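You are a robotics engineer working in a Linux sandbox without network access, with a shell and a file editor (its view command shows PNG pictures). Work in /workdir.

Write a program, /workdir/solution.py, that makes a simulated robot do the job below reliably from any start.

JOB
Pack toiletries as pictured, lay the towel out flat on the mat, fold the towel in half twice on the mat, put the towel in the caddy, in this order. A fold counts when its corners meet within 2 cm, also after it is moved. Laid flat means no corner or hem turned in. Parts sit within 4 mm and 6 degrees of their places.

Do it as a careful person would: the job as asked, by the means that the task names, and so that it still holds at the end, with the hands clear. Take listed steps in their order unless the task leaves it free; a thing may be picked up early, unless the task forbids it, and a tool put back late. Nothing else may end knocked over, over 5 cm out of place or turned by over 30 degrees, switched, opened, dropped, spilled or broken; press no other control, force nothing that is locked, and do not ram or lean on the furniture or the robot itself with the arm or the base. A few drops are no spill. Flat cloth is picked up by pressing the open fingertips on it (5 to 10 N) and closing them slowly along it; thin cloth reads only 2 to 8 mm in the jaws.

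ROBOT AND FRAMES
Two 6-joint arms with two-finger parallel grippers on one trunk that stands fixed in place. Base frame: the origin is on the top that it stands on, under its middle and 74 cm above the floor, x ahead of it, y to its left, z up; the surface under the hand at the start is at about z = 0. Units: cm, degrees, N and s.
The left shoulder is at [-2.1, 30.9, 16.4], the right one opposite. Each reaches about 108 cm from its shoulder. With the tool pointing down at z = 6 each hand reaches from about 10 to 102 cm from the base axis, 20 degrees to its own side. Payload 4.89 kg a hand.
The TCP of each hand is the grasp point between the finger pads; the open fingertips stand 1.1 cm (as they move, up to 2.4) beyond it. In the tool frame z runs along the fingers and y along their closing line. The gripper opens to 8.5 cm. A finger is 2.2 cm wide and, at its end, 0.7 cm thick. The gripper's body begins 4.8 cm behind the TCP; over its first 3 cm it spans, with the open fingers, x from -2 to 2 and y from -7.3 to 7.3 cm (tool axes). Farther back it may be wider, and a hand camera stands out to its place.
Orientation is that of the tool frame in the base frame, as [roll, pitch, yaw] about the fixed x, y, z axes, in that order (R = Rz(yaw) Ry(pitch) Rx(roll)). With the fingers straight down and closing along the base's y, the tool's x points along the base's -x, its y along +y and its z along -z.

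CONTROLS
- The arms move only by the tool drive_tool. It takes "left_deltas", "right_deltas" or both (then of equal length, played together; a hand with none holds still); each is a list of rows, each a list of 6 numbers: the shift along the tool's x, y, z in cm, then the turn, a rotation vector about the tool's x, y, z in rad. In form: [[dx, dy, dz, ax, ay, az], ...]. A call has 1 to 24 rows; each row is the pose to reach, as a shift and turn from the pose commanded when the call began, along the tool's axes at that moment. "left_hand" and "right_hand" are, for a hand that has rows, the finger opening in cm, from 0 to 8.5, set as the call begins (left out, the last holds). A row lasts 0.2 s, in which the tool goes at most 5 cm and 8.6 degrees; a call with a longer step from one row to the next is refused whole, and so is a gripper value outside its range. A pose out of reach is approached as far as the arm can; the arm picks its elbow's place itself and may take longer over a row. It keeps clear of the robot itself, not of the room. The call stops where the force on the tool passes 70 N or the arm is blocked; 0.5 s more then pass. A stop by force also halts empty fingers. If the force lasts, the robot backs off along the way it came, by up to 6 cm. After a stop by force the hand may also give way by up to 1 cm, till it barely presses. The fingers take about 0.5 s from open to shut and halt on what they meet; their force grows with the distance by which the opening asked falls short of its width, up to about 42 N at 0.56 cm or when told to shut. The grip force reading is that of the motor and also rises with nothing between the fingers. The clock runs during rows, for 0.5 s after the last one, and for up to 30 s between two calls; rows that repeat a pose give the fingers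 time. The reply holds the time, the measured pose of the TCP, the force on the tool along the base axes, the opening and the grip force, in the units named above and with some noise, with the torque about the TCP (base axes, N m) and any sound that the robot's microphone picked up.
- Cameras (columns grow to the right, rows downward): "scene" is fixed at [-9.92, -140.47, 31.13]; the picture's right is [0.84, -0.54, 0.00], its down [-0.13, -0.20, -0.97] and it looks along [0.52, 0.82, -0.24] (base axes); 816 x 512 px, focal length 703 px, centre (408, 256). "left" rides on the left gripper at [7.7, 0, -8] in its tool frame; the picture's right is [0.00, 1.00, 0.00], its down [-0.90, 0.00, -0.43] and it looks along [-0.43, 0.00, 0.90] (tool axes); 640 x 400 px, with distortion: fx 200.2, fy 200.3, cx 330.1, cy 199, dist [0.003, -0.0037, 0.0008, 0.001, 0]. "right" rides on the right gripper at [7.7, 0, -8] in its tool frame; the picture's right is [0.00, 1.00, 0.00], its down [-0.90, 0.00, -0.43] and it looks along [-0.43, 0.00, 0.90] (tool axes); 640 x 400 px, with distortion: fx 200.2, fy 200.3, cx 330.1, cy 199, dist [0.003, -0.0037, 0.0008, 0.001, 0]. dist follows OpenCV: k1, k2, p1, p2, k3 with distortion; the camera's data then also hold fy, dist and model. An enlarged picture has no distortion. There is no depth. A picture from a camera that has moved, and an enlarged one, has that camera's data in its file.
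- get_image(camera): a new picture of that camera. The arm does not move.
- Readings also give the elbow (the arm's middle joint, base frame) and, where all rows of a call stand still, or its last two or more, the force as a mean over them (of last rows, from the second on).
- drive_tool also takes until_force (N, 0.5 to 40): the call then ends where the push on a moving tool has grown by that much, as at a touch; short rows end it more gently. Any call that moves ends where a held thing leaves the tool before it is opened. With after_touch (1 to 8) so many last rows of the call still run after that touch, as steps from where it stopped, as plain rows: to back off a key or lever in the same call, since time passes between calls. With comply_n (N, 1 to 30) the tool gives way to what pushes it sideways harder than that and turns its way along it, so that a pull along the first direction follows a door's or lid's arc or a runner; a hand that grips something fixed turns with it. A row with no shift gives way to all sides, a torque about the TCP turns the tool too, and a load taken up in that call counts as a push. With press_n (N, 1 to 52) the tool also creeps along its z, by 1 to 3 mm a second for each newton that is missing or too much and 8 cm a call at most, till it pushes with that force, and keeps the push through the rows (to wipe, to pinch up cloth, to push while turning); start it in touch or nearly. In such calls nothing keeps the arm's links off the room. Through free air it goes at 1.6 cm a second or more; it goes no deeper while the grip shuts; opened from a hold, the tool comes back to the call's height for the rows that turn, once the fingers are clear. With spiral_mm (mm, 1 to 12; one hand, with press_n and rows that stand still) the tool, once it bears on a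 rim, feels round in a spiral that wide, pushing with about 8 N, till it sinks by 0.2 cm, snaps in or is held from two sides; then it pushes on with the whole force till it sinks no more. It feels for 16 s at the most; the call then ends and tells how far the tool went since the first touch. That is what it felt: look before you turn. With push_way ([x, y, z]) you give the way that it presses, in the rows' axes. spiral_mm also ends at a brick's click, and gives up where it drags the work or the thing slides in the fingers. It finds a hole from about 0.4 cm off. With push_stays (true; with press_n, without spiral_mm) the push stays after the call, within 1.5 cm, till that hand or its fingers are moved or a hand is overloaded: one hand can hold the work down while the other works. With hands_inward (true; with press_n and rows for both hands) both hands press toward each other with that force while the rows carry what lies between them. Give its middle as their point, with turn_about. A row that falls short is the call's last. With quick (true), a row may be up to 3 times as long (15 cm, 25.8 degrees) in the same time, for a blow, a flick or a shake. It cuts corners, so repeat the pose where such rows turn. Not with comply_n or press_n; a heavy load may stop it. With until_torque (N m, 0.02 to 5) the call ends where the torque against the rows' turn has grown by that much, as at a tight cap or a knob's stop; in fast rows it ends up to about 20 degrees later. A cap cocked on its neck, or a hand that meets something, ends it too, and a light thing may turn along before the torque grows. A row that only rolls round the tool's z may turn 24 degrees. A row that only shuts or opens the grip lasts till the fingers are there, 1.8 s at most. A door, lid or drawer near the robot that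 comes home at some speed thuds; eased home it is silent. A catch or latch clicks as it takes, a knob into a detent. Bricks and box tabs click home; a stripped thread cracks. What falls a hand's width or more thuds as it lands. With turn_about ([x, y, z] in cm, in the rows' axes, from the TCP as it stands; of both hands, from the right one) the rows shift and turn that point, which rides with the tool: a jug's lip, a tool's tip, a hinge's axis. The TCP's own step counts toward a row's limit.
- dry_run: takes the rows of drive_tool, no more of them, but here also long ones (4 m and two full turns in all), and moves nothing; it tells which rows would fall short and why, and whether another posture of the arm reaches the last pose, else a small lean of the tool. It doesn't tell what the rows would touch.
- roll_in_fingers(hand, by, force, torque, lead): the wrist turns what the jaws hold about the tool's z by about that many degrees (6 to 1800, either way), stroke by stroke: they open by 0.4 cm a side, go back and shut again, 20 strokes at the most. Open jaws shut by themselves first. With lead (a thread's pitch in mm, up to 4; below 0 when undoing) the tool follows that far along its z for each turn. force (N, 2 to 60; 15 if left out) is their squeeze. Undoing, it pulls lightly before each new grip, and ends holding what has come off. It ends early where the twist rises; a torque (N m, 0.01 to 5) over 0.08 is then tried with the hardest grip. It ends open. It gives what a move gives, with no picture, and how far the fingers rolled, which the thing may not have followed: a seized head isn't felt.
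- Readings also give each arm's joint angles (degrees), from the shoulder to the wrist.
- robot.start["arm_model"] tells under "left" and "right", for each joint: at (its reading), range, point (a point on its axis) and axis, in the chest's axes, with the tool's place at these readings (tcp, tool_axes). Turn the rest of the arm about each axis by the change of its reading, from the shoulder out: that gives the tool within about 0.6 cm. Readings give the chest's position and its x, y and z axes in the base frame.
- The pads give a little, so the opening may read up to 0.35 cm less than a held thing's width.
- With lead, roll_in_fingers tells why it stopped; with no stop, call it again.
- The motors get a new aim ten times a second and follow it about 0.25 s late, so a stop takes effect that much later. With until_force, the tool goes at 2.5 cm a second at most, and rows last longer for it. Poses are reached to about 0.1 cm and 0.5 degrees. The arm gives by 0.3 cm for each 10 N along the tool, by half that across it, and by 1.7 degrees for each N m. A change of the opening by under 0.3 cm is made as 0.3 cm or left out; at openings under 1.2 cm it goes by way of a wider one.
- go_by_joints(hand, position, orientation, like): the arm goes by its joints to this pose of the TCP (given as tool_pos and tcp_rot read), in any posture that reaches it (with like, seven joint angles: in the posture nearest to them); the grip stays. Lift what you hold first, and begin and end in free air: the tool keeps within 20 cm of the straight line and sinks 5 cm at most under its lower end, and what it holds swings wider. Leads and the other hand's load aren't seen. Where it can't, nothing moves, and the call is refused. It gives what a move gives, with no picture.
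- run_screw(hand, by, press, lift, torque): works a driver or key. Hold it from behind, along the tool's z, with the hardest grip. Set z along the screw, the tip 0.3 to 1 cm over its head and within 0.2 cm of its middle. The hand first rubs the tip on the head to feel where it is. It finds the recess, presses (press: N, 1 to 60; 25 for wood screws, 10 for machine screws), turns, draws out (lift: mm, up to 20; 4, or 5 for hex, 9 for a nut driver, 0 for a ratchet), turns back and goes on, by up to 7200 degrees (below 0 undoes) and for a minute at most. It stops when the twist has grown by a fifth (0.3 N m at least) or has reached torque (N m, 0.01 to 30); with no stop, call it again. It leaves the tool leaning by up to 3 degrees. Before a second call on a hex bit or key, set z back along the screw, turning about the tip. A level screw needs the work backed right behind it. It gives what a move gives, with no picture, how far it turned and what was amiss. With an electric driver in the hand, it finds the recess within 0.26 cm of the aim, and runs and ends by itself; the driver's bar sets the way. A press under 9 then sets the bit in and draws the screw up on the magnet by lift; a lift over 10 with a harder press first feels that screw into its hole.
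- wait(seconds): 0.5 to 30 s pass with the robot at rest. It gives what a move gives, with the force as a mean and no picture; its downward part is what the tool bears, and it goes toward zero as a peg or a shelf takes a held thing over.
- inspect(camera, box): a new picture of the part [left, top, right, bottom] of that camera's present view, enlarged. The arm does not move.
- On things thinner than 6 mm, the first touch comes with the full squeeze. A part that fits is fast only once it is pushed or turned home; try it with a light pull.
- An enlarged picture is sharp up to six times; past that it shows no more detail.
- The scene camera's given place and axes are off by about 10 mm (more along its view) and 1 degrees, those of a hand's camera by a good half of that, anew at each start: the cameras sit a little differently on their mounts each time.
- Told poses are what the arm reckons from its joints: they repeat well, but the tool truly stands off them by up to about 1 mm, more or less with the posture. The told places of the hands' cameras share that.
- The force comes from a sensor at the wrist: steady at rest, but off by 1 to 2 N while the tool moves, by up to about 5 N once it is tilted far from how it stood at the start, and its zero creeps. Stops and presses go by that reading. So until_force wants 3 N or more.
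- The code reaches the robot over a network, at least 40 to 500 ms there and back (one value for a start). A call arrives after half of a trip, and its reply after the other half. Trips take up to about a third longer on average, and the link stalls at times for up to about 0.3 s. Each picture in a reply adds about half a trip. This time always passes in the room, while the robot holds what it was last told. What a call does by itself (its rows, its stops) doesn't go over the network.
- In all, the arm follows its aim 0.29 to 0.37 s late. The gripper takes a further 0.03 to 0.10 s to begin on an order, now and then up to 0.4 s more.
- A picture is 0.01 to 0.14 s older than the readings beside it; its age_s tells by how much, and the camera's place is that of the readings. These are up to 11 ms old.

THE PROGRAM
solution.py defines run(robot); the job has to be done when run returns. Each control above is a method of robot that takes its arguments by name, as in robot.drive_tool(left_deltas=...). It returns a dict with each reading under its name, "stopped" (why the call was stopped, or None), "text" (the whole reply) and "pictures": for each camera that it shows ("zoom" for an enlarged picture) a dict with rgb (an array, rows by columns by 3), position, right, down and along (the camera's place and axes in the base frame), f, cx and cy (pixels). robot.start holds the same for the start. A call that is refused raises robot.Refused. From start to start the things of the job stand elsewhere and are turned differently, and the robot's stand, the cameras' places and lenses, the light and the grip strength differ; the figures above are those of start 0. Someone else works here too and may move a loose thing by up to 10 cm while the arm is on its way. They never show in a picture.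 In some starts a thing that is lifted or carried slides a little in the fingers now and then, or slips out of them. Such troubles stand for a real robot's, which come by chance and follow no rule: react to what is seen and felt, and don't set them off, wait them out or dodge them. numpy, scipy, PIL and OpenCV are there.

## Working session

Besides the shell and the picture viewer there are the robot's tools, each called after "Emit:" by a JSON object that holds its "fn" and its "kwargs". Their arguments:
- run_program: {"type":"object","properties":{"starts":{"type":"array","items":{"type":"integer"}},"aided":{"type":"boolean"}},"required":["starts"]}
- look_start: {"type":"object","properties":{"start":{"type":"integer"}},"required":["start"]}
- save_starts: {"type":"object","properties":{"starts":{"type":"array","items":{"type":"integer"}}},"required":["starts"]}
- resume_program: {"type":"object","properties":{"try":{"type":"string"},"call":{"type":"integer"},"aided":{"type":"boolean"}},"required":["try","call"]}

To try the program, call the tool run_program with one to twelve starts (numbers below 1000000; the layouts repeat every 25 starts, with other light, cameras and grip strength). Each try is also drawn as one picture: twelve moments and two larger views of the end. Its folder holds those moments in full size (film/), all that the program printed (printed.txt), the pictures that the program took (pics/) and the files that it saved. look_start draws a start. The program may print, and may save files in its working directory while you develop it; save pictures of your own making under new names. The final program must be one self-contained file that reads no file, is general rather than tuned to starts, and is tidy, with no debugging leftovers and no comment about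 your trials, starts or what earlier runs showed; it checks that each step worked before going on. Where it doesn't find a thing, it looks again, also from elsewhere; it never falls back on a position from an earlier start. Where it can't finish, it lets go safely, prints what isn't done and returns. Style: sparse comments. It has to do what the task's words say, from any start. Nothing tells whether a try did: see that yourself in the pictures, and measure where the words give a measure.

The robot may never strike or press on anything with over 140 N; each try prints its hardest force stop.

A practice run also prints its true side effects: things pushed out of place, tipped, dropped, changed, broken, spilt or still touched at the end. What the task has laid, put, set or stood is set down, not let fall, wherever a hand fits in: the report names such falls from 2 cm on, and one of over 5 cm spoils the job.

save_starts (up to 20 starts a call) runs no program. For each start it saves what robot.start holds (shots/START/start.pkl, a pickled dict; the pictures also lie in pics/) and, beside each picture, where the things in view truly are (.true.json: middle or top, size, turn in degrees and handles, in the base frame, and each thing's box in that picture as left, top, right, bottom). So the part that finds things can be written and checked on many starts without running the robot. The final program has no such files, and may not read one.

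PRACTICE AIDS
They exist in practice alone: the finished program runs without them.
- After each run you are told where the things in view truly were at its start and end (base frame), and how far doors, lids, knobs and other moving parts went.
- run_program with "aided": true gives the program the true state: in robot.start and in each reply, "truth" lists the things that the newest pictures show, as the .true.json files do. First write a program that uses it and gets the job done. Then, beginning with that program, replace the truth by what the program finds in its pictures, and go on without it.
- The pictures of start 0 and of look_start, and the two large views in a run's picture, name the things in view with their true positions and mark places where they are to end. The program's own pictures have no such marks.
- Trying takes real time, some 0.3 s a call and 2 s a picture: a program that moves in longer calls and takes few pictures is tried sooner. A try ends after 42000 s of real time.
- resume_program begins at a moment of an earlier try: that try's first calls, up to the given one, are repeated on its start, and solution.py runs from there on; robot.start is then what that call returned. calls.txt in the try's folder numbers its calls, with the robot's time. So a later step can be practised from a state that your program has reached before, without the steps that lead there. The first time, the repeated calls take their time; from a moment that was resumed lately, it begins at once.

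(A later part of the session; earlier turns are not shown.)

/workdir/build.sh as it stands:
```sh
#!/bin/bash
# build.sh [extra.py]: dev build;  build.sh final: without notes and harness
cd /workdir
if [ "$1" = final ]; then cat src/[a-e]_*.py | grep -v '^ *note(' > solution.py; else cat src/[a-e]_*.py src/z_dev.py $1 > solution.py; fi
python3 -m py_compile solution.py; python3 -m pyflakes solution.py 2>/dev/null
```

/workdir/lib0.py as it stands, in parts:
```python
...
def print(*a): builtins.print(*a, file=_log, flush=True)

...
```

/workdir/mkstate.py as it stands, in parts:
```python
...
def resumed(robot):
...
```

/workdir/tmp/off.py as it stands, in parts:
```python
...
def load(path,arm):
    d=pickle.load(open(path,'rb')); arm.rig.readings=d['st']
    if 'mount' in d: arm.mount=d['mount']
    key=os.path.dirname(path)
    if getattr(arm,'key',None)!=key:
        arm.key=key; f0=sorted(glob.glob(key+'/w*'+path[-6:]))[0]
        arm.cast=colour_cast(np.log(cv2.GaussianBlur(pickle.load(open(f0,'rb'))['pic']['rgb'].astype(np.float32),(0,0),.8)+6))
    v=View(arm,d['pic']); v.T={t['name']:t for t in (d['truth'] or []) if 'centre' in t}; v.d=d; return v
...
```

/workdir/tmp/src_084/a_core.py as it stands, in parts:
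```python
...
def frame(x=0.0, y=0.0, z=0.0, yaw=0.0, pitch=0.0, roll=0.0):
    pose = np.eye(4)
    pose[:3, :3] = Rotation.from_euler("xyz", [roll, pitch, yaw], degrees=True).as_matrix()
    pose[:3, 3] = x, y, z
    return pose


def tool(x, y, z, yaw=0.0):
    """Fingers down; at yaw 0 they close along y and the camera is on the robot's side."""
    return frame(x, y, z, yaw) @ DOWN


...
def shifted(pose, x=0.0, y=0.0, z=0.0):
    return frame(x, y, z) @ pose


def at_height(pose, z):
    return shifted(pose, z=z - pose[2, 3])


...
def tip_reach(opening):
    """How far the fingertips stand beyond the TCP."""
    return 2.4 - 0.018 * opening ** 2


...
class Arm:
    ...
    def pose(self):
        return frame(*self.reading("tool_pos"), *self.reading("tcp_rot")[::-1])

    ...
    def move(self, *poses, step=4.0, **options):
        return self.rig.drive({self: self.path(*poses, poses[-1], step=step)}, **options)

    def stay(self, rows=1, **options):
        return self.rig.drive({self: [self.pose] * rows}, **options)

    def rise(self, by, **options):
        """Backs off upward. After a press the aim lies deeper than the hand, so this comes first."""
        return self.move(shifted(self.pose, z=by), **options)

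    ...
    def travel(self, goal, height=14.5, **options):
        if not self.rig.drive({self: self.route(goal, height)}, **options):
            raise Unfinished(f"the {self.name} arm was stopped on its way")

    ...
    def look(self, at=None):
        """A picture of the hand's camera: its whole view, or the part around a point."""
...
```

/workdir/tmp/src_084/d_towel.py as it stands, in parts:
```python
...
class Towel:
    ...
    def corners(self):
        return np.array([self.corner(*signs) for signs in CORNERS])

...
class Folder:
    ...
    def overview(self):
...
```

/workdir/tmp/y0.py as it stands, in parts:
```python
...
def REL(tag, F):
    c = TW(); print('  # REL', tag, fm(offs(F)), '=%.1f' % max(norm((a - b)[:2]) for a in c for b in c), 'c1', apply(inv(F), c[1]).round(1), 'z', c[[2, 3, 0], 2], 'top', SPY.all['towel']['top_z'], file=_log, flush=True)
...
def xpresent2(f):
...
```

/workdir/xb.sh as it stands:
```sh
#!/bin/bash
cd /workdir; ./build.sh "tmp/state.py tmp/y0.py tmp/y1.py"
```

```bash
cd /workdir && cat src/c_pack.py
```

```text
# ---------------------------------------------------------------- packing

def upper_frame(part, pose):
    """A frame in the part's middle, z along its most upright axis and y across a width that the
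    jaws can take, and the part's size along that frame's axes."""
    up = np.argmax(abs(pose[2, :3]))
    across = next(axis for axis in (1, 0, 2) if axis != up and part.size[axis] < 7.5)
    y, z = pose[:3, across], pose[:3, up] * np.sign(pose[2, up])
    middle = pose @ frame(z=part.size[2] / 2)
    middle[:3, :3] = np.transpose([np.cross(y, z), y, z])
    return nearest_turn(middle, -45), part.size[[3 - up - across, across, up]]


def is_hollow(view, part, pose):
    """Tells an open side, with its shaded inner walls, from a plain top."""
    middle, size = upper_frame(part, pose)
    steps = np.linspace(-1, 1, 24) * (0.32 if part is CAP else 0.43)
    grid = np.stack(np.meshgrid(steps, steps, [0.5]), -1)[:, :, 0] * size
    shade = view.sample(view.log[..., 1], apply(middle, grid))
    note("hollow", part.name, 100 * np.percentile(abs(shade - cv2.GaussianBlur(shade, (0, 0), 2)), 60))
    return np.percentile(abs(shade - cv2.GaussianBlur(shade, (0, 0), 2)), 60) > 0.025


def by_label(views, pose):
    """The bottle's pose, turned so that its label is on its -y side."""
    side, view = max(((apply(inv(pose), spot(view.camera))[1], view) for view in views), key=lambda s: abs(s[0]))
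    face = [(x, 1.4 * np.sign(side), z) for x in (-1, 0, 1) for z in (3.2, 4, 4.8)]
    labelled = view.sample(view.mask(PURPLE), apply(pose, face)).mean() < 0.5
    return pose if labelled == (side < 0) else pose @ frame(yaw=180)


def posture(part, sightings, rough):
    """The pose that explains the sightings best: upright, else leaning or lying."""
    def misfit(pose):
        return np.mean([s.misfit(pose) + 3 * max(0, 0.9 - s.agreement(pose)) for s in sightings])

    upright = min((fit(sightings, rough @ frame(z=0.4, yaw=yaw), UPRIGHT) for yaw in (0, 90)), key=misfit)
    note("upright", part.name, upright, misfit(upright))
    if misfit(upright) < 0.8:
        return upright
    guesses = [rough @ frame(0, 0, 2, yaw, *lean) @ frame(z=-part.size[2] / 2)
               for yaw in (0, 90, 180, 270) for lean in ((0, 0), (35, 0), (0, 35), (90, 0), (0, 90))]
    other = min((fit(sightings, guess, ANYHOW) for guess in guesses), key=misfit)
    note("other", other, tilt(other), misfit(other))
    if misfit(other) > 0.75 * misfit(upright) or abs(wrap(tilt(other), 180)) < {BOTTLE: 15, CAP: 45}.get(part, 4):
        return upright
    if part is CAP:
        half = frame(z=part.size[2] / 2)
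        return frame(*spot(other @ half), bearing(other[:, 2]), 90) @ inv(half)
    return other


class Packer:
    """Puts the five parts into the caddy with one hand, in the leaflet's order."""

    LOOK_HEIGHT = 14.5
    CARRY_HEIGHT = 4.6

    def __init__(self, arm):
        self.arm = arm
        self.caddy = None
        self.poses = {}
        self.handled = set()

    def run(self):
        self.find_caddy()
        for part in PARTS:
            for _ in range(16):
                try:
                    self.pack(part)
                    break
                except Setback:
                    note("SETBACK", where())
                    self.back_off()
            else:
                raise Unfinished(f"the {part.name} would not go into its place")

    def pack(self, part):
        sightings = self.find(part)
        if tilt(self.poses[part]) > 1 or self.is_cramped(part):
            self.resettle(part)
            raise Setback
        self.place(part, self.pick(part, sightings))
        expect(self.is_seated(part, self.look_down_on(spot(self.seat(part)))))

    def back_off(self):
        if self.arm.opening > 1 and self.arm.reading("grip_force") > 8:
            self.put_down()
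        self.arm.rise(max(1, self.LOOK_HEIGHT - self.arm.pose[2, 3]), step=2)

    def seat(self, part):
        return self.caddy @ frame(*part.seat, -90)

    # finding

    def find_caddy(self):
        """Finds the caddy, calibrates the hand's camera on it and notes where the parts stand."""
        arm = self.arm
        for y in (-45, -80, -15) * 2:
            arm.travel(tool(34, y, 40), 38)
            for guess, sighting in arm.look().candidates(CADDY):
                guess = fit([sighting], guess, ON_LEVEL)
                if sighting.agreement(guess) < 0.7:
                    continue
                x, y, _ = spot(guess)
                views = []
                for pose in (tool(39, y + 12, 24), tool(40, y + 10, 22, -160), tool(x + 11, y, 14.5, -90)):
                    arm.travel(pose, 22)
                    views.append(arm.look(apply(pose, (8, 0, 20))))
                    guess = fit([views[-1].sighting(CADDY, guess)], guess, ON_LEVEL)
                found, gap = calibrate(arm, views, {CADDY: guess})
                note("calibrated", gap, found[CADDY])
                if gap < 0.6:
                    self.caddy = min((found[CADDY], found[CADDY] @ frame(yaw=180)), key=lambda pose: views[0].sample(
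                        views[0].log[..., 2], apply(pose, [BOTTLE.seat]))[0])
                    for view in views[:2]:
                        self.notice(view, PARTS)
                    return
                arm.mount = np.eye(4)
        raise Unfinished("the caddy was not found")

    def follow_caddy(self, view):
        """Tells how far the caddy has moved since it was last seen."""
        before = self.caddy
        for _ in range(2):
            self.caddy = fit([view.sighting(CADDY, self.caddy)], self.caddy, ON_LEVEL)
        return norm(apply(before, DISH.seat) - apply(self.caddy, DISH.seat))

    def notice(self, view, parts):
        """Keeps the places of those parts that the picture shows standing upright."""
        for part in parts:
            for rough, sighting in view.candidates(part):
                pose = max((fit([sighting], rough @ frame(z=0.4, yaw=yaw), ON_LEVEL) for yaw in (0, 90)),
                           key=sighting.agreement)
                if sighting.agreement(pose) > 0.75 and self.may_be(part, view, pose):
                    self.poses[part] = pose

    def may_be(self, part, view, pose):
        """The dish and its lid have one colour and size; once handled, either may have turned over."""
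        if part.colour is not GREEN:
            return True
        if part not in self.handled:
            return is_hollow(view, part, pose) == (part is DISH)
        twin = self.poses.get(LID if part is DISH else DISH)
        return twin is None or apart(twin, pose) > 1 or is_hollow(view, part, pose) == (part is DISH)

    def look_down_on(self, point, aside=(0, 2)):
        x, y = np.clip(point[0] + aside[0], 31, 50), point[1] + aside[1] - CAMERA_OFFSET
        self.arm.travel(tool(x, y, self.LOOK_HEIGHT, -90))
        return self.arm.look(point)

    def whereabouts(self, part):
        """Where the part was last seen, then where its colour shows from elsewhere."""
        if part in self.poses:
            yield self.poses[part]
        y = self.caddy[1, 3]
        for lookout in (tool(38, y + 6, 26, -90), tool(40, y + 18, 28), tool(39, y, 30), tool(39, y + 38, 30),
                        tool(34, y + 14, 30, -150)):
            self.arm.travel(lookout, opening=8.5)
            view = self.arm.look(apply(lookout, (8, 0, 20)))
            self.follow_caddy(view)
            yield from (rough for rough, _ in view.candidates(part))

    def find(self, part):
        """Measures the part's pose from two sides and returns the sightings."""
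        for place in self.whereabouts(part):
            above = self.look_down_on(spot(place))
            for rough, first in sorted(above.candidates(part), key=lambda found: apart(found[0], place)):
                aside = self.look_down_on(spot(rough), (-7 if rough[0, 3] > 38 else 7, 9))
                for _, second in sorted(aside.candidates(part), key=lambda found: apart(found[0], rough))[:1]:
                    pose = posture(part, [first, second], rough)
                    if min(first.agreement(pose), second.agreement(pose)) < 0.6 or not self.may_be(part, above, pose):
                        continue
                    if part is BOTTLE:
                        pose = by_label([above, aside], pose)
                    elif abs(tilt(pose) - 90) > 40:
                        right_side_up = part is SOAP or is_hollow(above, part, pose) == (part is DISH)
                        pose = pose if right_side_up == (tilt(pose) < 90) else pose @ frame(z=part.size[2], roll=180)
                    if PARTS.index(part) < PARTS.index(BOTTLE):
                        self.notice(aside, [BOTTLE])
                    self.poses[part] = pose
                    return [first, second]
        raise Unfinished(f"the {part.name} was not found")

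    def is_seated(self, part, view):
        self.follow_caddy(view)
        seat = self.seat(part)
        seen = view.sighting(part, seat)
        pose = fit([seen], seat, ON_LEVEL)
        note("seated", part.name, spot(pose) - spot(seat), turn_between(seat, pose), seen.agreement(pose), seen.misfit(pose), self.caddy)
        return apart(pose, seat) < 0.4 and seen.agreement(pose) > 0.8 and \
            (part is CAP or norm(turn_between(seat, pose)) < 5)

    # handling

    def grasp(self, part):
        pose = nearest_turn(self.poses[part], -45)
        x, y, z = spot(pose)
        tips = tool(x, y, z + part.grip_height, -90 if part is CAP else heading(pose))
        return self.arm.within_reach(tips) @ frame(z=-tip_reach(part.grip_width))

    def is_cramped(self, part):
        """The dish's low rim gives no hold to a leaning hand."""
        return part is DISH and tilt(self.grasp(part) @ DOWN) > 2 and not self.is_in_bay(self.poses[part])

    def pick(self, part, sightings):
        """Takes hold of an upright part after a last close look; returns its pose in the tool frame."""
        arm = self.arm
        rise = part.size[2] - part.grip_height + 1.5
        hover = shifted(self.grasp(part), z=rise)
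        arm.travel(at_height(hover, self.LOOK_HEIGHT), opening=part.grip_width + 1.6)
        expect(arm.move(hover, until_force=8))
        sightings = [*sightings, arm.look(spot(self.poses[part])).sighting(part, self.poses[part])]
        pose = fit(sightings, self.poses[part], UPRIGHT)
        note("close", pose, np.array([(s.misfit(pose), s.agreement(pose)) for s in sightings]))
        expect(apart(pose, self.poses[part]) < 0.5 and sightings[-1].agreement(pose) > 0.75)
        self.poses[part] = pose
        grasp = self.grasp(part)
        self.grip(part, part.grip_width, shifted(grasp, z=rise - 0.7), grasp)
        x, _, z = apply(inv(arm.pose), spot(pose))
        squared = nearest_turn(frame(*apply(arm.pose, (x, 0, z)), heading(arm.pose)),
                               heading(pose if part is BOTTLE else arm.pose))
        return inv(arm.pose) @ squared

    def grip(self, part, width, *way):
        arm = self.arm
        self.handled.add(part)
        if not arm.move(*way, until_force=6) and apart(arm.pose, way[-1]) > 0.5:
            self.make_room(part)
            raise Setback
        if not arm.stay(2, opening=width - 0.7) or abs(arm.opening - width) > 0.5:
            arm.stay(opening=min(8.5, width + 2.5))
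            raise Setback

    def make_room(self, part):
        """A finger has landed on something: slides the part away from that side by its top."""
        arm = self.arm
        arm.stay(4, press_n=6)
        moment, across = arm.reading("moment"), arm.pose[:2, 1]
        away = across * np.sign(across @ (moment[1], -moment[0]))
        note("blocked", moment, away)
        arm.rise(4, step=1)
        middle, size = upper_frame(part, self.poses[part])
        if size[2] < 5:
            top = arm.within_reach(tool(*apply(middle, (0, 0, size[2] / 2)), heading(arm.pose)))
            top = top @ frame(z=-tip_reach(0))
            arm.move(shifted(top, z=3), opening=0, until_force=6)
            arm.move(shifted(top, z=-2), step=0.4, until_force=4)
            arm.move(shifted(arm.pose, *2.5 * away), step=0.4, press_n=3)

    def carry(self, part, held, goal, height):
        """Carries the part low over the table, on the robot's side of the standing bottle."""
        arm = self.arm
        start = arm.pose @ held
        stops = [at_height(start, max(height, start[2, 3] + 1.5)), at_height(goal, height)]
        if BOTTLE in self.poses and BOTTLE not in self.handled and not self.is_in_bay(start):
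            lane = self.poses[BOTTLE][0, 3] - 9.5
            stops[1:1] = [shifted(pose, x=min(0, lane - pose[0, 3])) for pose in stops]
        stops.append(at_height(goal, max(height, goal[2, 3])))
        stops[1:] = map(arm.within_reach, stops[1:])
        arrived = arm.move(*(pose @ inv(held) for pose in stops), step=1.6)
        self.poses[part] = at_height(arm.pose @ held, 0.4)
        expect(arrived)

    def is_in_bay(self, pose):
        x, y, _ = apply(inv(self.caddy), spot(pose))
        return -17 < x < 7.5 and abs(y) < 9

    def put_down(self):
        arm = self.arm
        arm.move(at_height(arm.pose, 0), step=0.4, until_force=4)
        arm.stay(opening=min(8.5, arm.opening + 1.6))

    def resettle(self, part):
        """Lays a leaning or lying part in the empty towel bay; from there, turns it up by a quarter."""
        arm, pose = self.arm, self.poses[part]
        middle, size = upper_frame(part, pose)
        goal = self.caddy @ frame(0.5, 3, 0.4 + size[2] / 2, -90)
        lean, height = 0, size[2] / 2 + (2 if self.is_in_bay(middle) and tilt(middle) < 8 else self.CARRY_HEIGHT)
        if part is CAP and tilt(pose) > 135:
            middle = frame(*spot(middle), -90)
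        elif tilt(middle) < 12:
            middle = frame(*spot(middle), heading(middle))
        if part is BOTTLE and middle[:3, 0] @ pose[:3, 2] < -0.7:
            goal = goal @ frame(3, yaw=150)
        elif tilt(pose) > 60 and apart(middle, goal) < 2 and norm(turn_between(middle, goal)) < 20:
            goal = self.caddy @ frame(0.5, -5, 0.4 + size[0] / 2, -90, -90)
            lean, height = 52, norm(size[::2]) / 2 + 1.5
        depth = min(size[2] / 2 - (1.3 if lean else 0.6), 2)
        grasp = middle @ DOWN @ frame(0.3 * bool(lean), 0, depth, pitch=lean)
        grasp = (grasp if lean else arm.within_reach(grasp)) @ frame(z=-tip_reach(size[1]))
        note("resettle", part.name, middle, size, lean, goal)
        arm.travel(at_height(grasp, self.LOOK_HEIGHT), opening=min(8.5, size[1] + 2))
        self.grip(part, size[1], shifted(grasp, z=3), grasp)
        self.carry(part, inv(arm.pose) @ middle, goal, height)
        self.put_down()
        arm.move(arm.pose @ frame(z=-5), step=1)

    def place(self, part, held):
        arm, clicks = self.arm, self.arm.rig.clicks
        above = max(self.CARRY_HEIGHT, part.seat[2] + 2.2) - part.seat[2]
        for _ in range(4):
            self.carry(part, held, self.caddy @ frame(2.7, 2, self.CARRY_HEIGHT, -90), self.CARRY_HEIGHT)
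            view = arm.look()
            if self.follow_caddy(view) < 1:
                break
        goal = self.seat(part) @ inv(self.slid(view, part, held))
        note("slid", spot(self.slid(view, part, held)) - spot(held), self.caddy)
        expect(arm.move(at_height(arm.pose, goal[2, 3] + above), shifted(goal, z=above), step=1.6))
        arm.move(shifted(goal, z=-0.3), step=0.3, until_force=5)
        for way in ({}, {}, {"spiral_mm": 3}):
            expect(arm.reading("grip_force") > 8)
            arm.stay(6, press_n=12, **way)
            note("press", spot(arm.pose) - spot(goal))
            if arm.rig.clicks > clicks or arm.pose[2, 3] < goal[2, 3] + 0.3 or \
                    (arm.pose @ self.slid(arm.look(), part, held))[2, 3] < part.seat[2] + 0.25:
                break
        else:
            expect(arm.rise(2.5, step=0.5))
            expect(arm.move(arm.within_reach(shifted(self.poses[part], z=above)) @ inv(held), step=1.6))
            raise Setback
        self.poses[part] = self.seat(part)
        arm.stay(opening=part.grip_width + 0.8)
        arm.rise(part.size[2] - part.grip_height + 2.5, step=2)
        if part.clicks and arm.rig.clicks == clicks:
            self.press_home(part)

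    def slid(self, view, part, held):
        """The part's pose in the tool frame, as far as it has slid down between the fingers."""
        pose = self.arm.pose @ held
        sunk = pose[2, 3] - fit([view.sighting(part, pose)], pose, SLID_DOWN)[2, 3]
        return held @ frame(z=-sunk) if sunk > 0.25 else held

    def press_home(self, part):
        arm, clicks = self.arm, self.arm.rig.clicks
        top = self.seat(part) @ frame(z=part.size[2] + tip_reach(0)) @ DOWN
        arm.stay(opening=0)
        arm.move(shifted(top, z=0.8), shifted(top, z=-0.5), step=0.3, until_force=5)
        note("top", spot(arm.pose) - spot(top))
        expect(abs(arm.pose[2, 3] - top[2, 3] - 0.2) < 0.5)
        for force in (20, 35, 52, 52):
            arm.stay(4, press_n=force)
            note("push", spot(arm.pose) - spot(top))
            if arm.rig.clicks > clicks:
                break
        home = arm.rig.clicks > clicks or arm.pose[2, 3] < top[2, 3] + 0.15
        arm.rise(4, step=2)
        expect(home)
```

```bash
cd /workdir && cat tmp/state.py | cut -c1-300; cat mkstate.py; cat s2.py; cat rl.sh sv.sh lg.sh; ls runs | tail -5; grep REL runs/085*/log.txt | cut -c1-200; cat see.py
```

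```text
def resumed(robot):
    S = {383.8: [[([[1.0, 0.0002, -0.00261, -0.24405], [-0.00019, 0.99999, 0.00434, -0.17], [0.00261, -0.00434, 0.99999, -0.07196], [0.0, 0.0, 0.0, 1.0]], [0.03173351287841797, 0.0, -0.008877038955688477]), ([[0.99998, 1e-05, -0.00655, 0.84888], [2e-05, 0.99999, 0.00408, -0.00343], [0.00655, -0.0040
    arms, caddy, mat = S[min(S, key=lambda t: abs(t - robot.start['time_s']))]
    rig = Rig(robot)
    for arm, (m, c) in zip((rig.left, rig.right), arms): arm.mount, arm.cast = np.array(m), c and np.float32(c)
    p = Packer(rig.right); p.caddy = nearest_turn(frame(*caddy), 0)
    f = Folder(rig, p); f.mat = frame(*mat)
    f.near, f.far = (rig.left, rig.right) if f.mat[1, 3] > 2 else (rig.right, rig.left)
    f.find_mat = lambda: None
    return f
def TW(): return np.array(SPY.all['towel']['own_corners'])
# mkstate.py RUN_startN:CALL .. -> tmp/state.py with resumed(robot) giving a ready Folder
import sys,glob,pickle,re,numpy as np
exec(open('/workdir/tmp/off.py').read()); S={}
for a in sys.argv[1:]:
    t,n=a.split(':'); d='runs/'+t; rig=Rig(Fake); log=open(d+'/log.txt').read()
    for arm in (rig.left,rig.right):
        for f in sorted(glob.glob(f'{d}/w*_{arm.name[0]}.pkl'))[-1:]: load(f,arm)
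    num=lambda pat:[float(x) for x in (re.findall(pat,log) or ['0'])[-1].split()]
    time=float([t for k,t in re.findall(r'\n(\d+) \S+ . t=(\S+)',log) if int(k)<=int(n)][-1])
    S[time]=[[(a.mount.round(5).tolist(),None if a.cast is None else a.cast.tolist()) for a in (rig.left,rig.right)],num(r"# calibrated [^ ]+ .(.*?)]"),num(r"# left calibrated [^ ]+ .(.*?)]")]
open('tmp/state.py','w').write(f'''
def resumed(robot):
    S = {S}
    arms, caddy, mat = S[min(S, key=lambda t: abs(t - robot.start['time_s']))]
    rig = Rig(robot)
    for arm, (m, c) in zip((rig.left, rig.right), arms): arm.mount, arm.cast = np.array(m), c and np.float32(c)
    p = Packer(rig.right); p.caddy = nearest_turn(frame(*caddy), 0)
    f = Folder(rig, p); f.mat = frame(*mat)
    f.near, f.far = (rig.left, rig.right) if f.mat[1, 3] > 2 else (rig.right, rig.left)
    f.find_mat = lambda: None
    return f
def TW(): return np.array(SPY.all['towel']['own_corners'])
''')
# s2.py RUN: offsets (c0)(c2)(c3) from c1 in the towel's own axes (x toward fold-1 crease, y toward fold-2 crease)
import sys,glob,re,ast,numpy as np
f=lambda v:'(%.1f %.1f)'%tuple(v[:2])
def rot(e,a): a=np.radians(a); return e[:,:2]@np.array([[np.cos(a),-np.sin(a)],[np.sin(a),np.cos(a)]])
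for d in sorted(glob.glob('runs/%s_*'%sys.argv[1]),key=lambda s:int(s.split('start')[1].split('_')[0])):
    out=[d.split('start')[1]+':']; prev=None; c=None; cad=None
    for l in open(d+'/log.txt'):
        m=re.match(r'(\d+) ',l)
        if m: n=m.group(1)
        if l.startswith('      = towel'): c=np.array(ast.literal_eval(l[l.index('[['):l.index(']]')+2])); top=l[l.index(']]')+2:].split()[0]
        if l.startswith('      = caddy ['): cad=ast.literal_eval(l[l.index('['):l.index(']')+1])
        s=None
        if c is not None:
            if '# STAGE once' in l: s=f'once {f(c[3]-c[0])}{f(c[2]-c[1])}'
            m=re.search('# STAGE (twice|stowed)',l)
            if m:
                e=rot(c-c[1],dict(twice=0,stowed=90)[m.group(1)])
                s=('twice' if 'twice' in l else 'END')+f' {f(e[0])}{f(e[2])}{f(e[3])} ={max(np.linalg.norm((a-b)[:2]) for a in c for b in c):.1f} t{top}'
                if 'stowed' in l: s+=' c1'+f(c[1]-cad)
        elif re.search('STAGE (once|twice|stowed)',l): s=l.split()[2]
        if '# STAGE flat' in l: out.append('f')
        if s and s!=prev: out.append(f'@{n} '+s); prev=s
        elif s: out.append('.')
        if re.search(r'^\d+ pinch',l) and "'press_n'" in l: out.append('p'+re.search(r' o=(\S+)',l).group(1))
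        if 'STAGE scooped' in l: out.append('s'+l.split()[3])
        if 'SETBACK' in l: out.append(f'SB@{n}:'+l.split()[2].split(':')[0])
        if 'UNFINISHED' in l or 'Error' in l: out.append(l.strip()[:70])
        if 'STOP' in l and 'touch' not in l: out.append(f'STOP@{n}')
        if 'out of reach' in l: out.append(f'REACH@{n}')
        if '# TAG' in l: out.append(l.split('TAG')[1].strip())
    print(*out)
#!/bin/bash
cd /workdir; for d in $(ls -d runs/* | tail -${1:-1}); do echo $d; grep -E "REL|STOP|Error|Setback|out of reach" $d/log.txt | grep -v touch | sed 's/  # REL //' | cut -c1-230; done
#!/bin/bash
cd /workdir; python3 see.py $(ls runs | tail -1) "${1:-.}" ${2:-3} ${3:-500}
#!/bin/bash
# lg.sh RUN FROM TO : compact log between call numbers
awk -v a=$2 -v b=$3 '/^[0-9]+ /{n=$1} /^w[0-9]+/{n=substr($1,2,3)+0} n>=a&&n<=b' runs/$1/log.txt | sed -E "s/\[.head pan[^]]*\].\]//; s/'(right|left)_hand'/h/; s/'until_force'/uf/; s/'press_n'/pn/; s/stopped in row//; s/ +/ /g; s/, /,/g; s/-?180\.0,-?0\.[01],//; s/-?179\.[89],-?0\.[01],//" | cut -c1-${4:-200}
081_start120
082_start120
083_start120
084_start120
085_start120
  # REL start (0.1 0.5)(-0.4 -0.5)(0.3 -0.6) =1.1 c1 [-6.6 -9.7  0.4] z [1.  1.6 2.2] top 3.4
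  # REL before (-0.2 0.8)(-0.4 -0.5)(0.0 -0.5) =1.4 c1 [-6.6 -9.6  0.4] z [1.  1.6 2.2] top 3.3
  # REL pinched 1.59 (-0.2 0.9)(-0.4 -0.4)(-0.0 -0.4) =1.3 c1 [-6.8 -7.6  0.4] z [1.  1.6 2.2] top 5.5
  # REL lifted (-0.3 0.6)(-0.4 -0.4)(-0.1 -0.5) =1.2 c1 [-7.5 -5.   0.4] z [1.  1.6 2.1] top 10.5
  # REL at wall (-0.4 0.9)(-0.5 -0.0)(0.1 -0.2) =1.2 c1 [ -7.6 -20.4   0.7] z [1.3 1.8 2.3] top 10.4
  # REL over (-0.3 1.2)(-0.4 -0.2)(0.2 -0.3) =1.6 c1 [-7.6 -8.5  1.6] z [3.6 4.  5.1] top 9.5
  # REL down (-0.4 1.7)(-0.4 0.1)(0.2 0.0) =1.7 c1 [-7.5 -8.5  2. ] z [4.5 4.9 5.6] top 6.8
  # REL spread (-0.3 1.3)(-0.5 -0.0)(0.2 -0.2) =1.6 c1 [-7.4 -8.6  1.8] z [4.1 4.6 5.4] top 6.5
  # REL turn 30 (0.3 1.1)(-0.5 0.0)(0.1 -0.4) =1.5 c1 [-10.   -2.9   1.5] z [3.5 4.  5.2] top 6.4
  # REL turn 60 (0.3 0.2)(-1.0 -0.2)(-0.2 -1.0) =1.4 c1 [-10.2  -0.4   0.9] z [3.7 4.  5.3] top 6.0
  # REL turn 90 (0.9 0.3)(0.2 0.1)(0.5 -0.9) =1.2 c1 [-10.6  -2.1   4.2] z [4.8 5.1 5.6] top 6.0
  # REL end (1.0 0.4)(0.3 0.2)(0.5 -0.8) =1.3 c1 [-10.6  -2.2   4.2] z [4.9 5.2 5.7] top 6.1
# see.py RUN_GLOB PATTERN [cols] [width]: montage of saved views -> tmp/m.jpg
import sys,glob,pickle,re,cv2
from mont import mont
fs=[f for f in sorted(glob.glob(f'runs/{sys.argv[1]}/w*.pkl')) if re.search(sys.argv[2],f.split('/')[-1])]
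cv2.imwrite('tmp/m.jpg',mont([pickle.load(open(f,'rb'))['pic']['rgb'][...,::-1] for f in fs],int(sys.argv[3]) if len(sys.argv)>3 else 4,int(sys.argv[4]) if len(sys.argv)>4 else 480,[f.split('start')[1][:-4] for f in fs])); print(len(fs))
```

```bash
cd /workdir && python3 - <<'E'
import json,glob
for s in range(25):
    T={}
    for f in glob.glob(f'shots/{s}/**/*.true.json',recursive=True):
        d=json.load(open(f)); d=d if isinstance(d,list) else d.get('things',d)
        for t in d: T[t['name']]=t
    g=lambda n:(T[n]['centre'][:2],T[n].get('yaw')) if n in T else None
    print(s,'cad',g('caddy'),'tray',g('white toiletry tray'),'leaf',g('caddy leaflet'))
print(T['white toiletry tray'],T['caddy leaflet'])
E
./lg.sh 085_start120 25 45 170 | grep -v '^ *=' | grep -v REL
```

```text
26 dev_run r t=431.4 p=[22.4,-91.42,5.19] r=[174.4] F=[-0.8,0.9,0.8] o=3.4 g=0.2 {pn: 5,h: 3.4} 
27 dev_run r t=432.4 p=[22.31,-92.34,4.94] r=[174.4] F=[-0.9,1.1,0.7] o=5.22 g=0.2 {pn: 5,h: 5.2} 
28 dev_run r t=433.5 p=[22.22,-93.23,4.67] r=[174.4] F=[-0.8,1.3,0.3] o=6.99 g=0.7 {pn: 5,h: 7.0} 
30 xturn r t=435.8 p=[24.91,-91.42,3.87] r=[-155.5] F=[-1.0,0.3,0.8] o=6.99 g=0.1 {pn: 5} 
32 xturn r t=437.6 p=[26.71,-91.26,3.84] r=[-125.6] F=[-1.1,0.5,1.7] o=6.99 g=0.0 {pn: 5} 
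34 xturn r t=439.6 p=[27.28,-93.5,3.76] r=[179.6,0.2,-95.8] F=[-0.3,1.8,1.3] o=6.99 g=0.4 {pn: 5} 
36 rise r t=441.0 p=[27.24,-93.47,9.68] r=[179.7,0.2,-95.8] F=[-0.8,0.6,0.2] o=6.99 g=0.1 
37 dev_run r t=442.9 p=[23.16,-87.81,15.97] r=[-95.2] F=[-0.8,0.5,1.0] o=6.99 g=0.1 
w038_dev_run_rTraceback (most recent call last):
  File "<stdin>", line 8, in <module>
  File "<stdin>", line 7, in <lambda>
KeyError: 'centre'
```

```bash
cd /workdir && python3 - <<'E'
import json,glob
for s in range(25):
    T={}
    for f in glob.glob(f'shots/{s}/**/*.true.json',recursive=True):
        d=json.load(open(f)); d=d if isinstance(d,list) else d.get('things',d)
        for t in d:
            if 'centre' in t: T[t['name']]=t
    g=lambda n:(T[n]['centre'][:2],T[n].get('yaw')) if n in T else None
    print(s,'cad',g('caddy'),'tray',g('white toiletry tray'),'leaf',g('caddy leaflet'))
print(T['white toiletry tray'],T['caddy leaflet'])
E
```

```text
0 cad ([29.3, -91.4], -90.0) tray ([37.6, -71.3], -92.0) leaf None
1 cad ([33.5, -93.0], -91.0) tray ([35.7, -71.8], -86.0) leaf None
2 cad ([32.4, -62.6], -88.0) tray None leaf None
3 cad ([36.1, -41.2], -90.0) tray ([40.5, -21.2], -90.0) leaf ([64.6, -32.0], -90.0)
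4 cad ([35.3, -51.2], -92.0) tray ([40.0, -31.0], -90.0) leaf ([64.6, -42.0], -90.0)
5 cad ([36.5, -41.8], -90.0) tray ([40.0, -21.0], -90.0) leaf ([64.7, -31.9], -90.0)
6 cad ([34.5, -92.2], -89.0) tray ([39.2, -71.8], -89.0) leaf None
7 cad ([36.3, -43.6], -89.0) tray ([36.6, -22.5], -95.0) leaf ([64.6, -32.0], -90.0)
8 cad ([31.1, -61.9], -94.0) tray None leaf None
9 cad ([33.4, -92.8], -93.0) tray ([37.0, -71.2], -91.0) leaf None
10 cad ([33.9, -93.4], -89.0) tray ([40.6, -71.8], -90.0) leaf None
11 cad ([36.2, -41.9], -91.0) tray ([40.0, -21.0], -90.0) leaf ([64.6, -32.0], -90.0)
12 cad ([36.4, -41.8], -88.0) tray ([38.7, -21.1], -90.0) leaf ([64.6, -32.0], -90.0)
13 cad ([34.4, -92.1], -85.0) tray ([40.0, -71.0], -90.0) leaf None
14 cad ([33.2, -91.1], -89.0) tray ([40.0, -71.0], -90.0) leaf None
15 cad ([33.6, -93.3], -90.0) tray ([40.2, -72.4], -92.0) leaf None
16 cad ([36.0, -41.6], -90.0) tray ([40.0, -21.0], -90.0) leaf ([64.6, -32.0], -90.0)
17 cad ([34.6, -91.5], -93.0) tray ([40.0, -71.0], -90.0) leaf None
18 cad ([35.5, -42.8], -89.0) tray ([40.0, -21.0], -90.0) leaf ([64.5, -32.4], -90.0)
19 cad ([36.5, -37.1], -92.0) tray ([30.8, -16.3], -87.0) leaf ([64.6, -27.0], -90.0)
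20 cad ([26.9, -92.2], -95.0) tray ([40.0, -71.0], -90.0) leaf None
21 cad ([31.5, -92.5], -88.0) tray ([36.7, -71.2], -87.0) leaf None
22 cad ([33.6, -51.5], -89.0) tray ([36.3, -30.9], -88.0) leaf ([64.6, -42.0], -90.0)
23 cad ([36.0, -43.1], -91.0) tray None leaf ([64.6, -32.0], -90.0)
24 cad ([34.4, -61.9], -93.0) tray ([38.2, -41.0], -90.0) leaf NoneTraceback (most recent call last):
  File "<stdin>", line 10, in <module>
KeyError: 'caddy leaflet'
```

```bash
cd /workdir && cp tmp/y1.py tmp/y1_085.py && cat > tmp/y1.py <<'E'
def dev_run(robot):
    f = resumed(robot); arm, C = f.rig.right, f.packer.caddy; f.overview(); REL('start', f.towel.base)
    B = xpresent2(f); REL('before', B); y0 = f.towel.corners[[0, 3], 1].mean() - 5.5
    H = lambda F, x, y, z, o=1.6: F @ tool(x, y, z + tip_reach(o), 180)
    arm.travel(H(B, 0, y0, 5, 7), 9); arm.move(H(B, 0, y0, 0.3, 7), step=0.4, until_force=3.5)
    arm.stay(2, opening=0, press_n=7); arm.rise(0.6); REL(f'pinched {arm.opening}', B)
    arm.move(H(B, 0, y0, 7), step=1.2)
    G = C @ frame(-3.5, 3.5, 0, 180)
    arm.move(H(G, 0, -10, 7), step=1.5); arm.look(); REL('at wall', G)
    arm.move(H(G, 0, y0 - 2.2, 6), step=1.5); REL('over', G)
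    arm.move(H(G, 0, y0 - 2.7, 3), H(G, 0, y0 - 2.7, 0.3), step=0.4, until_force=3.5); REL('down', G)
    for o in (3.4, 5.2, 7): arm.move(*[shifted(arm.pose, *0.9 * G[:2, 1])] * 3, opening=o, press_n=6)
    REL('spread', G); arm.look()
    arm.stay(6, press_n=6)
    held = inv(G) @ arm.pose
    def at(phi): c, s = np.cos(np.radians(phi)), np.sin(np.radians(phi)); return C @ frame(-3.5 - s, -8.2 + (22.5 * c + 14.5 * s) / 2, 0, 180 + phi)
    for ps in ((15, 30), (45, 60), (75, 90)):
        arm.move(*[at_height(at(p) @ held, arm.pose[2, 3]) for p in ps], step=1, press_n=6); REL(f'turn {ps[-1]}', at(ps[-1])); arm.look()
    arm.rise(6); arm.travel(C @ tool(-3, 4, 16, 90)); arm.look(); REL('end', at(90))
E
python3 mkstate.py 060_start120:186 060_start104:167 060_start119:172 077_start31:176 077_start32:198 077_start34:240 077_start35:176 077_start36:176 077_start37:178 077_start47:173 077_start49:189 && ./xb.sh
```

```text
(no output)
```

Emit:
{"fn": "resume_program", "kwargs": {"try": "060_start120", "call": 186, "aided": true}}

```text
start 120: the program ran to its end; ended at 445 s after 35 calls; force stops 0; side effects: none; picture: runs/086_start120/film.png
truly, at the start (base frame, cm): caddy middle [26.9, -92.2, 1.6], turned -95.0 degrees; soap dish middle [31.5, -68.5, 1.3], turned -90.0 degrees; pink soap middle [40.0, -68.5, 1.6], turned -85.0 degrees; travel shampoo middle [46.0, -76.6, 5.1], turned 0.0 degrees; soap dish lid middle [48.3, -68.5, 1.5], turned -90.0 degrees; shampoo cap middle [35.0, -76.6, 1.3], turned 90.0 degrees; towel middle [32.4, -21.6, 0.4], its own corners [[18.9, 1.6, 0.6], [17.9, -42.5, 0.4], [45.4, -44.2, 0.4], [46.3, -0.2, 0.3]], 100% lying open; mat top [38.5, -33.0, 0.2], turned -90.0 degrees; caddy top [22.2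, -91.8, 0.4], turned -95.0 degrees; mosquito trap middle [47.0, 4.5, 6.8], turned -90.0 degrees; emergency lantern middle [47.3, 16.4, 7.5], turned -90.0 degrees; green lead middle [32.0, 13.8, 0.2]; white toiletry tray middle [40.0, -71.0, 0.6], turned -90.0 degrees; yellow lead middle [22.5, 10.3, 0.2]; wifi router middle [48.1, 27.8, 7.3], turned -90.0 degrees
truly, at the end (base frame, cm): caddy middle [26.8, -92.3, 1.6], turned -95.0 degrees; soap dish middle [39.8, -89.6, 1.3], turned -96.0 degrees; travel shampoo middle [38.9, -99.2, 5.1], turned -95.0 degrees; soap dish lid middle [39.8, -89.6, 2.6], turned -96.0 degrees; shampoo cap middle [38.9, -99.2, 9.5], turned 85.0 degrees; towel middle [23.0, -91.6, 2.1], its own corners [[17.7, -83.2, 5.1], [18.1, -82.3, 3.7], [18.1, -82.5, 4.3], [17.1, -82.7, 4.3]], 23% lying open; mat top [38.5, -33.0, 0.2], turned -90.0 degrees; caddy top [22.2, -91.9, 0.4], turned -95.0 degrees; white toiletry tray middle [40.0, -71.0, 0.6], turned -90.0 degrees; charging chart middle [63.9, 39.0, 18.7], turned -90.0 degrees; battery pack middle [47.1, 61.2, 6.9], turned -90.0 degrees; wifi router middle [48.1, 27.8, 7.3], turned -90.0 degrees; green small plug middle [34.2, 28.5, 0.5], turned 0.0 degrees; green wide plug middle [29.8, 28.7, 0.5], turned 0.0 degrees; yellow small plug middle [24.7, 24.2, 0.6], turned 0.0 degrees; emergency lantern middle [47.3, 16.4, 7.5], turned -90.0 degrees
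```

```bash
cd /workdir && ./rl.sh; ./sv.sh dev_run 3 500; ./lg.sh $(ls runs | tail -1) 17 35 170 | grep -v '^ *=' | grep -v REL
```

```text
runs/086_start120
start (0.1 0.5)(-0.4 -0.5)(0.3 -0.6) =1.1 c1 [-6.6 -9.7  0.4] z [1.  1.6 2.2] top 3.4
before (-0.3 0.9)(-0.4 -0.4)(-0.0 -0.4) =1.4 c1 [-6.6 -9.6  0.4] z [1.  1.6 2.2] top 3.3
pinched 1.63 (-0.2 0.8)(-0.5 -0.5)(-0.1 -0.5) =1.3 c1 [-7.  -7.4  0.4] z [1.  1.6 2.2] top 5.6
at wall (-0.4 0.9)(-0.5 -0.0)(0.0 -0.2) =1.1 c1 [ -7.6 -20.3   0.7] z [1.3 1.8 2.3] top 10.3
over (-0.4 1.6)(-0.4 0.3)(0.1 0.1) =1.6 c1 [-8.  -8.6  2.3] z [3.9 4.4 5.2] top 9.3
down (-0.5 2.2)(-0.6 0.6)(-0.1 0.6) =2.2 c1 [-7.9 -8.5  2.7] z [4.7 5.2 5.7] top 6.8
spread (-0.4 2.1)(-0.4 0.7)(0.1 0.6) =2.1 c1 [-8.  -8.4  3.3] z [4.8 5.3 5.7] top 6.7
turn 30 (-0.1 0.5)(-0.8 -0.2)(-0.1 -0.6) =1.1 c1 [-9.3 -2.9  0.7] z [2.6 3.2 4.6] top 6.2
turn 60 (0.1 -0.1)(-1.0 -0.3)(-0.1 -0.9) =1.1 c1 [-9.3 -2.6  0.6] z [2.9 3.5 4.6] top 5.9
turn 90 (0.8 -0.2)(0.2 0.0)(0.5 -0.9) =1.0 c1 [-10.   -5.1   3.7] z [4.3 4.3 5. ] top 5.8
end (0.9 -0.3)(0.2 0.0)(0.5 -1.0) =1.1 c1 [-10.   -5.1   3.7] z [4.3 4.3 5.1] top 5.8
6
17 dev_run r t=418.5 p=[35.57,-48.99,9.28] r=[180.0,-0.4,-173.3] F=[-0.9,0.9,-0.3] o=1.59 g=28.4 
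18 dev_run r t=423.6 p=[24.54,-78.36,9.26] r=[180.0,0.2,174.5] F=[-0.4,0.9,0.1] o=1.59 g=28.2 
w019_dev_run_r
20 dev_run r t=426.4 p=[23.48,-91.12,8.26] r=[180.0,0.2,174.4] F=[-0.9,1.0,-0.2] o=1.59 g=27.9 
21 dev_run r t=429.2 p=[23.41,-90.61,5.16] r=[174.6] F=[-1.4,0.8,2.4] o=1.55 g=27.9 {uf: 3.5} STOP row 11 (right hand): touch 
22 dev_run r t=430.7 p=[23.31,-91.51,4.97] r=[174.6] F=[-0.6,1.1,2.0] o=3.4 g=0.9 {pn: 6,h: 3.4} 
23 dev_run r t=432.1 p=[23.27,-92.46,4.44] r=[179.8,-0.3,174.6] F=[-0.6,0.8,2.1] o=5.22 g=0.5 {pn: 6,h: 5.2} 
24 dev_run r t=433.6 p=[23.19,-93.31,3.84] r=[179.7,-0.3,174.6] F=[-0.9,0.7,1.0] o=6.99 g=0.9 {pn: 6,h: 7.0} 
w025_dev_run_r
26 dev_run r t=435.7 p=[23.19,-93.33,3.43] r=[179.6,-0.3,174.6] F=[-0.5,0.8,3.1] o=7.03 g=1.1 {pn: 6} 
27 dev_run r t=437.8 p=[25.38,-91.24,3.14] r=[-155.3] F=[-1.8,-0.1,4.5] o=7.07 g=0.6 {pn: 6} 
w028_dev_run_r
29 dev_run r t=439.6 p=[26.92,-90.88,3.03] r=[179.2,-0.5,-125.4] F=[-0.8,1.8,6.9] o=7.07 g=1.9 {pn: 6} 
w030_dev_run_r
31 dev_run r t=441.6 p=[27.24,-93.19,3.13] r=[179.5,-0.6,-95.4] F=[-0.5,3.1,5.9] o=7.07 g=1.7 {pn: 6} 
w032_dev_run_r
33 rise r t=443.1 p=[27.17,-93.22,8.93] r=[179.9,-0.6,-95.3] F=[-1.1,0.5,1.0] o=6.99 g=0.1 
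34 dev_run r t=444.9 p=[24.26,-87.92,16.0] r=[-95.3] F=[-0.4,0.0,0.9] o=6.99 g=0.0 
w035_dev_run_r
```

View /workdir/tmp/m.jpg

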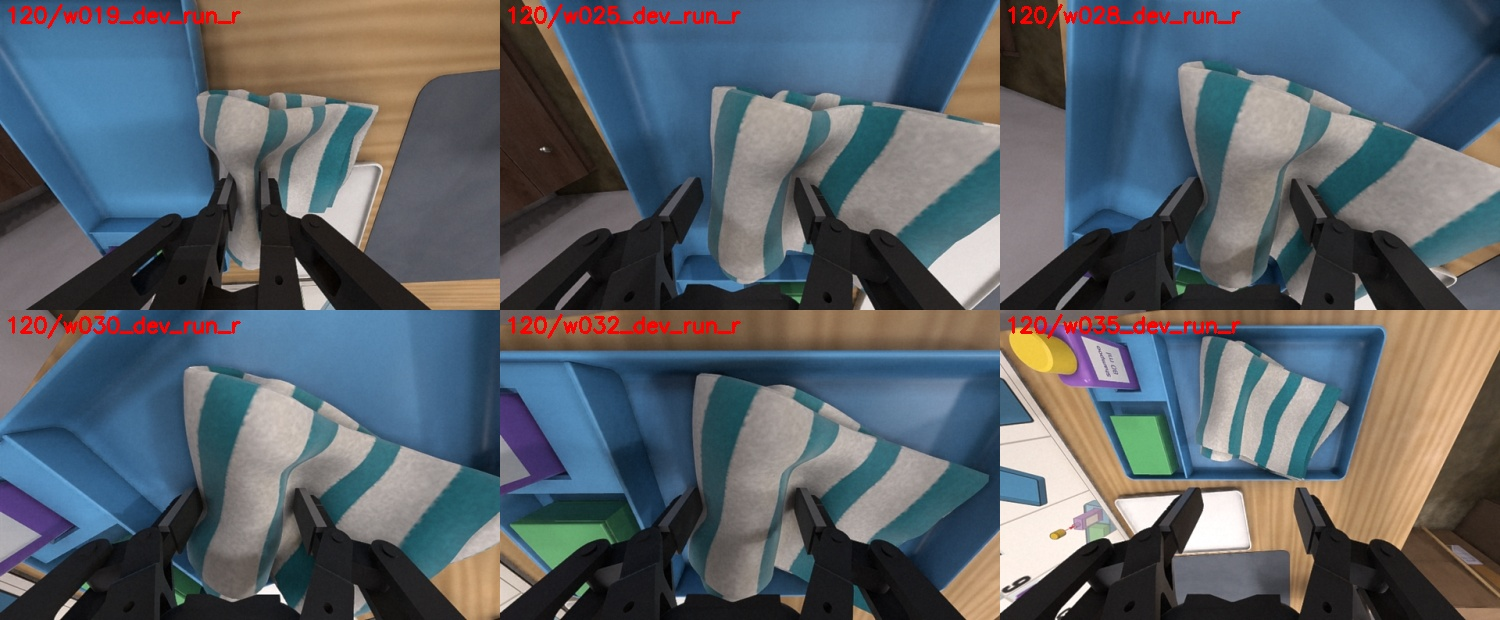

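```bash
cd /workdir && cat > tmp/y1.py <<'E'
def dev_run(robot):
    f = resumed(robot); arm, C = f.rig.right, f.packer.caddy; f.overview(); REL('start', f.towel.base)
    B = xpresent2(f); REL('before', B); y0 = f.towel.corners[[0, 3], 1].mean() - 5.5
    H = lambda F, x, y, z, o=1.6, yaw=180: F @ tool(x, y, z + tip_reach(o), yaw)
    arm.travel(H(B, 0, y0, 5, 7), 9); arm.move(H(B, 0, y0, 0.3, 7), step=0.4, until_force=3.5)
    arm.stay(2, opening=0, press_n=7); arm.rise(0.6); REL(f'pinched {arm.opening}', B)
    arm.move(H(B, 0, y0, 7), step=1.2)
    G = C @ frame(-3.5, 2, 0, 180)
    arm.move(H(G, 0, -12, 7), step=1.5); arm.look(); REL('at wall', G)
    arm.move(H(G, 0, 7, 7), H(G, 0, 7, 3.4), step=1.2); REL('down', G); arm.look()
    arm.move(H(G, 0, 7, 3.4, 6), opening=6); arm.rise(5)
    arm.travel(H(G, 0, 0, 8, 7.5, 90), 9, opening=7.5); REL('free', G); arm.look()
    arm.move(H(G, 0, 0, 4, 7.5, 90), H(G, 0, 0, 0.3, 7.5, 90), step=0.4, until_force=3.5)
    arm.stay(4, press_n=5)
    held = inv(G) @ arm.pose
    for p in ((-3.5, 2, 45), (-2, 0, 90), (-5.5, -0.8, 90)):
        E = C @ frame(*p[:2], 0, 180 + p[2])
        arm.move(at_height(E @ held, arm.pose[2, 3]), step=1, press_n=5); REL(f'turn {p}', E); arm.look()
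    arm.rise(6); arm.travel(C @ tool(-3, -4, 16, -90)); arm.look(); REL('end', E)
E
./xb.sh
```

```text
(no output)
```

Emit:
{"fn": "resume_program", "kwargs": {"try": "060_start120", "call": 186, "aided": true}}

```text
start 120: the program ran to its end; ended at 454 s after 36 calls; force stops 0; side effects: none; picture: runs/087_start120/film.png
truly, at the start (base frame, cm): caddy middle [26.9, -92.2, 1.6], turned -95.0 degrees; soap dish middle [31.5, -68.5, 1.3], turned -90.0 degrees; pink soap middle [40.0, -68.5, 1.6], turned -85.0 degrees; travel shampoo middle [46.0, -76.6, 5.1], turned 0.0 degrees; soap dish lid middle [48.3, -68.5, 1.5], turned -90.0 degrees; shampoo cap middle [35.0, -76.6, 1.3], turned 90.0 degrees; towel middle [32.4, -21.6, 0.4], its own corners [[18.9, 1.6, 0.6], [17.9, -42.5, 0.4], [45.4, -44.2, 0.4], [46.3, -0.2, 0.3]], 100% lying open; mat top [38.5, -33.0, 0.2], turned -90.0 degrees; caddy top [22.2, -91.8, 0.4], turned -95.0 degrees; mosquito trap middle [47.0, 4.5, 6.8], turned -90.0 degrees; emergency lantern middle [47.3, 16.4, 7.5], turned -90.0 degrees; green lead middle [32.0, 13.8, 0.2]; white toiletry tray middle [40.0, -71.0, 0.6], turned -90.0 degrees; yellow lead middle [22.5, 10.3, 0.2]; wifi router middle [48.1, 27.8, 7.3], turned -90.0 degrees
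truly, at the end (base frame, cm): caddy middle [26.8, -92.3, 1.6], turned -95.0 degrees; soap dish middle [39.8, -89.6, 1.3], turned -96.0 degrees; travel shampoo middle [38.9, -99.2, 5.1], turned -95.0 degrees; soap dish lid middle [39.8, -89.6, 2.6], turned -96.0 degrees; shampoo cap middle [38.9, -99.2, 9.5], turned 85.0 degrees; towel middle [24.5, -93.6, 2.2], its own corners [[19.5, -83.5, 2.7], [19.5, -83.6, 0.7], [19.3, -83.3, 1.4], [18.7, -83.8, 1.8]], 21% lying open; mat top [38.5, -33.0, 0.2], turned -90.0 degrees; caddy top [22.2, -91.9, 0.4], turned -95.0 degrees; charging chart middle [63.9, 39.0, 18.7], turned -90.0 degrees; battery pack middle [47.1, 61.2, 6.9], turned -90.0 degrees; white toiletry tray middle [40.0, -71.0, 0.6], turned -90.0 degrees; wifi router middle [48.1, 27.8, 7.3], turned -90.0 degrees; green small plug middle [34.2, 28.5, 0.5], turned 0.0 degrees; green wide plug middle [29.8, 28.7, 0.5], turned 0.0 degrees; yellow small plug middle [24.7, 24.2, 0.6], turned 0.0 degrees; emergency lantern middle [47.3, 16.4, 7.5], turned -90.0 degrees
```

```bash
cd /workdir && ./rl.sh; ./sv.sh dev_run 4 420
```

```text
runs/087_start120
start (0.1 0.5)(-0.4 -0.5)(0.3 -0.6) =1.1 c1 [-6.7 -9.7  0.4] z [1.  1.6 2.2] top 3.4
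before (-0.4 1.0)(-0.5 -0.4)(0.0 -0.5) =1.5 c1 [-6.6 -9.6  0.4] z [1.  1.6 2.1] top 3.3
pinched 1.59 (-0.3 1.0)(-0.5 -0.4)(-0.1 -0.5) =1.6 c1 [-6.8 -7.6  0.4] z [1.  1.6 2.1] top 5.6
at wall (-0.4 1.1)(-0.5 -0.0)(0.1 -0.2) =1.4 c1 [ -7.6 -22.6   0.7] z [1.3 1.8 2.3] top 10.4
down (-0.1 0.8)(-0.3 0.1)(0.3 -0.3) =1.1 c1 [-8.2 -4.5  0.7] z [1.3 1.8 2.4] top 6.8
free (-0.2 0.8)(-0.3 0.1)(0.3 -0.3) =1.2 c1 [-8.1 -4.7  0.7] z [1.3 1.8 2.4] top 6.7
turn (-3.5, 2, 45) (2.1 -0.7)(0.2 -0.1)(0.9 -0.8) =2.2 c1 [-8.4 -1.4  0.7] z [2.4 2.9 5.7] top 6.3
turn (-2, 0, 90) (0.3 -0.2)(-0.1 0.1)(0.5 -0.9) =1.1 c1 [-8.7 -2.5  0.7] z [2.1 2.4 3.7] top 7.1
turn (-5.5, -0.8, 90) (0.2 -0.2)(-0.2 -0.1)(0.4 -0.9) =0.9 c1 [-8.5 -2.6  0.7] z [1.7 2.1 3.4] top 6.6
end (-0.1 -0.0)(-0.3 -0.2)(0.3 -0.8) =0.9 c1 [-8.6 -2.6  0.7] z [1.4 1.8 2.7] top 6.6
7
```

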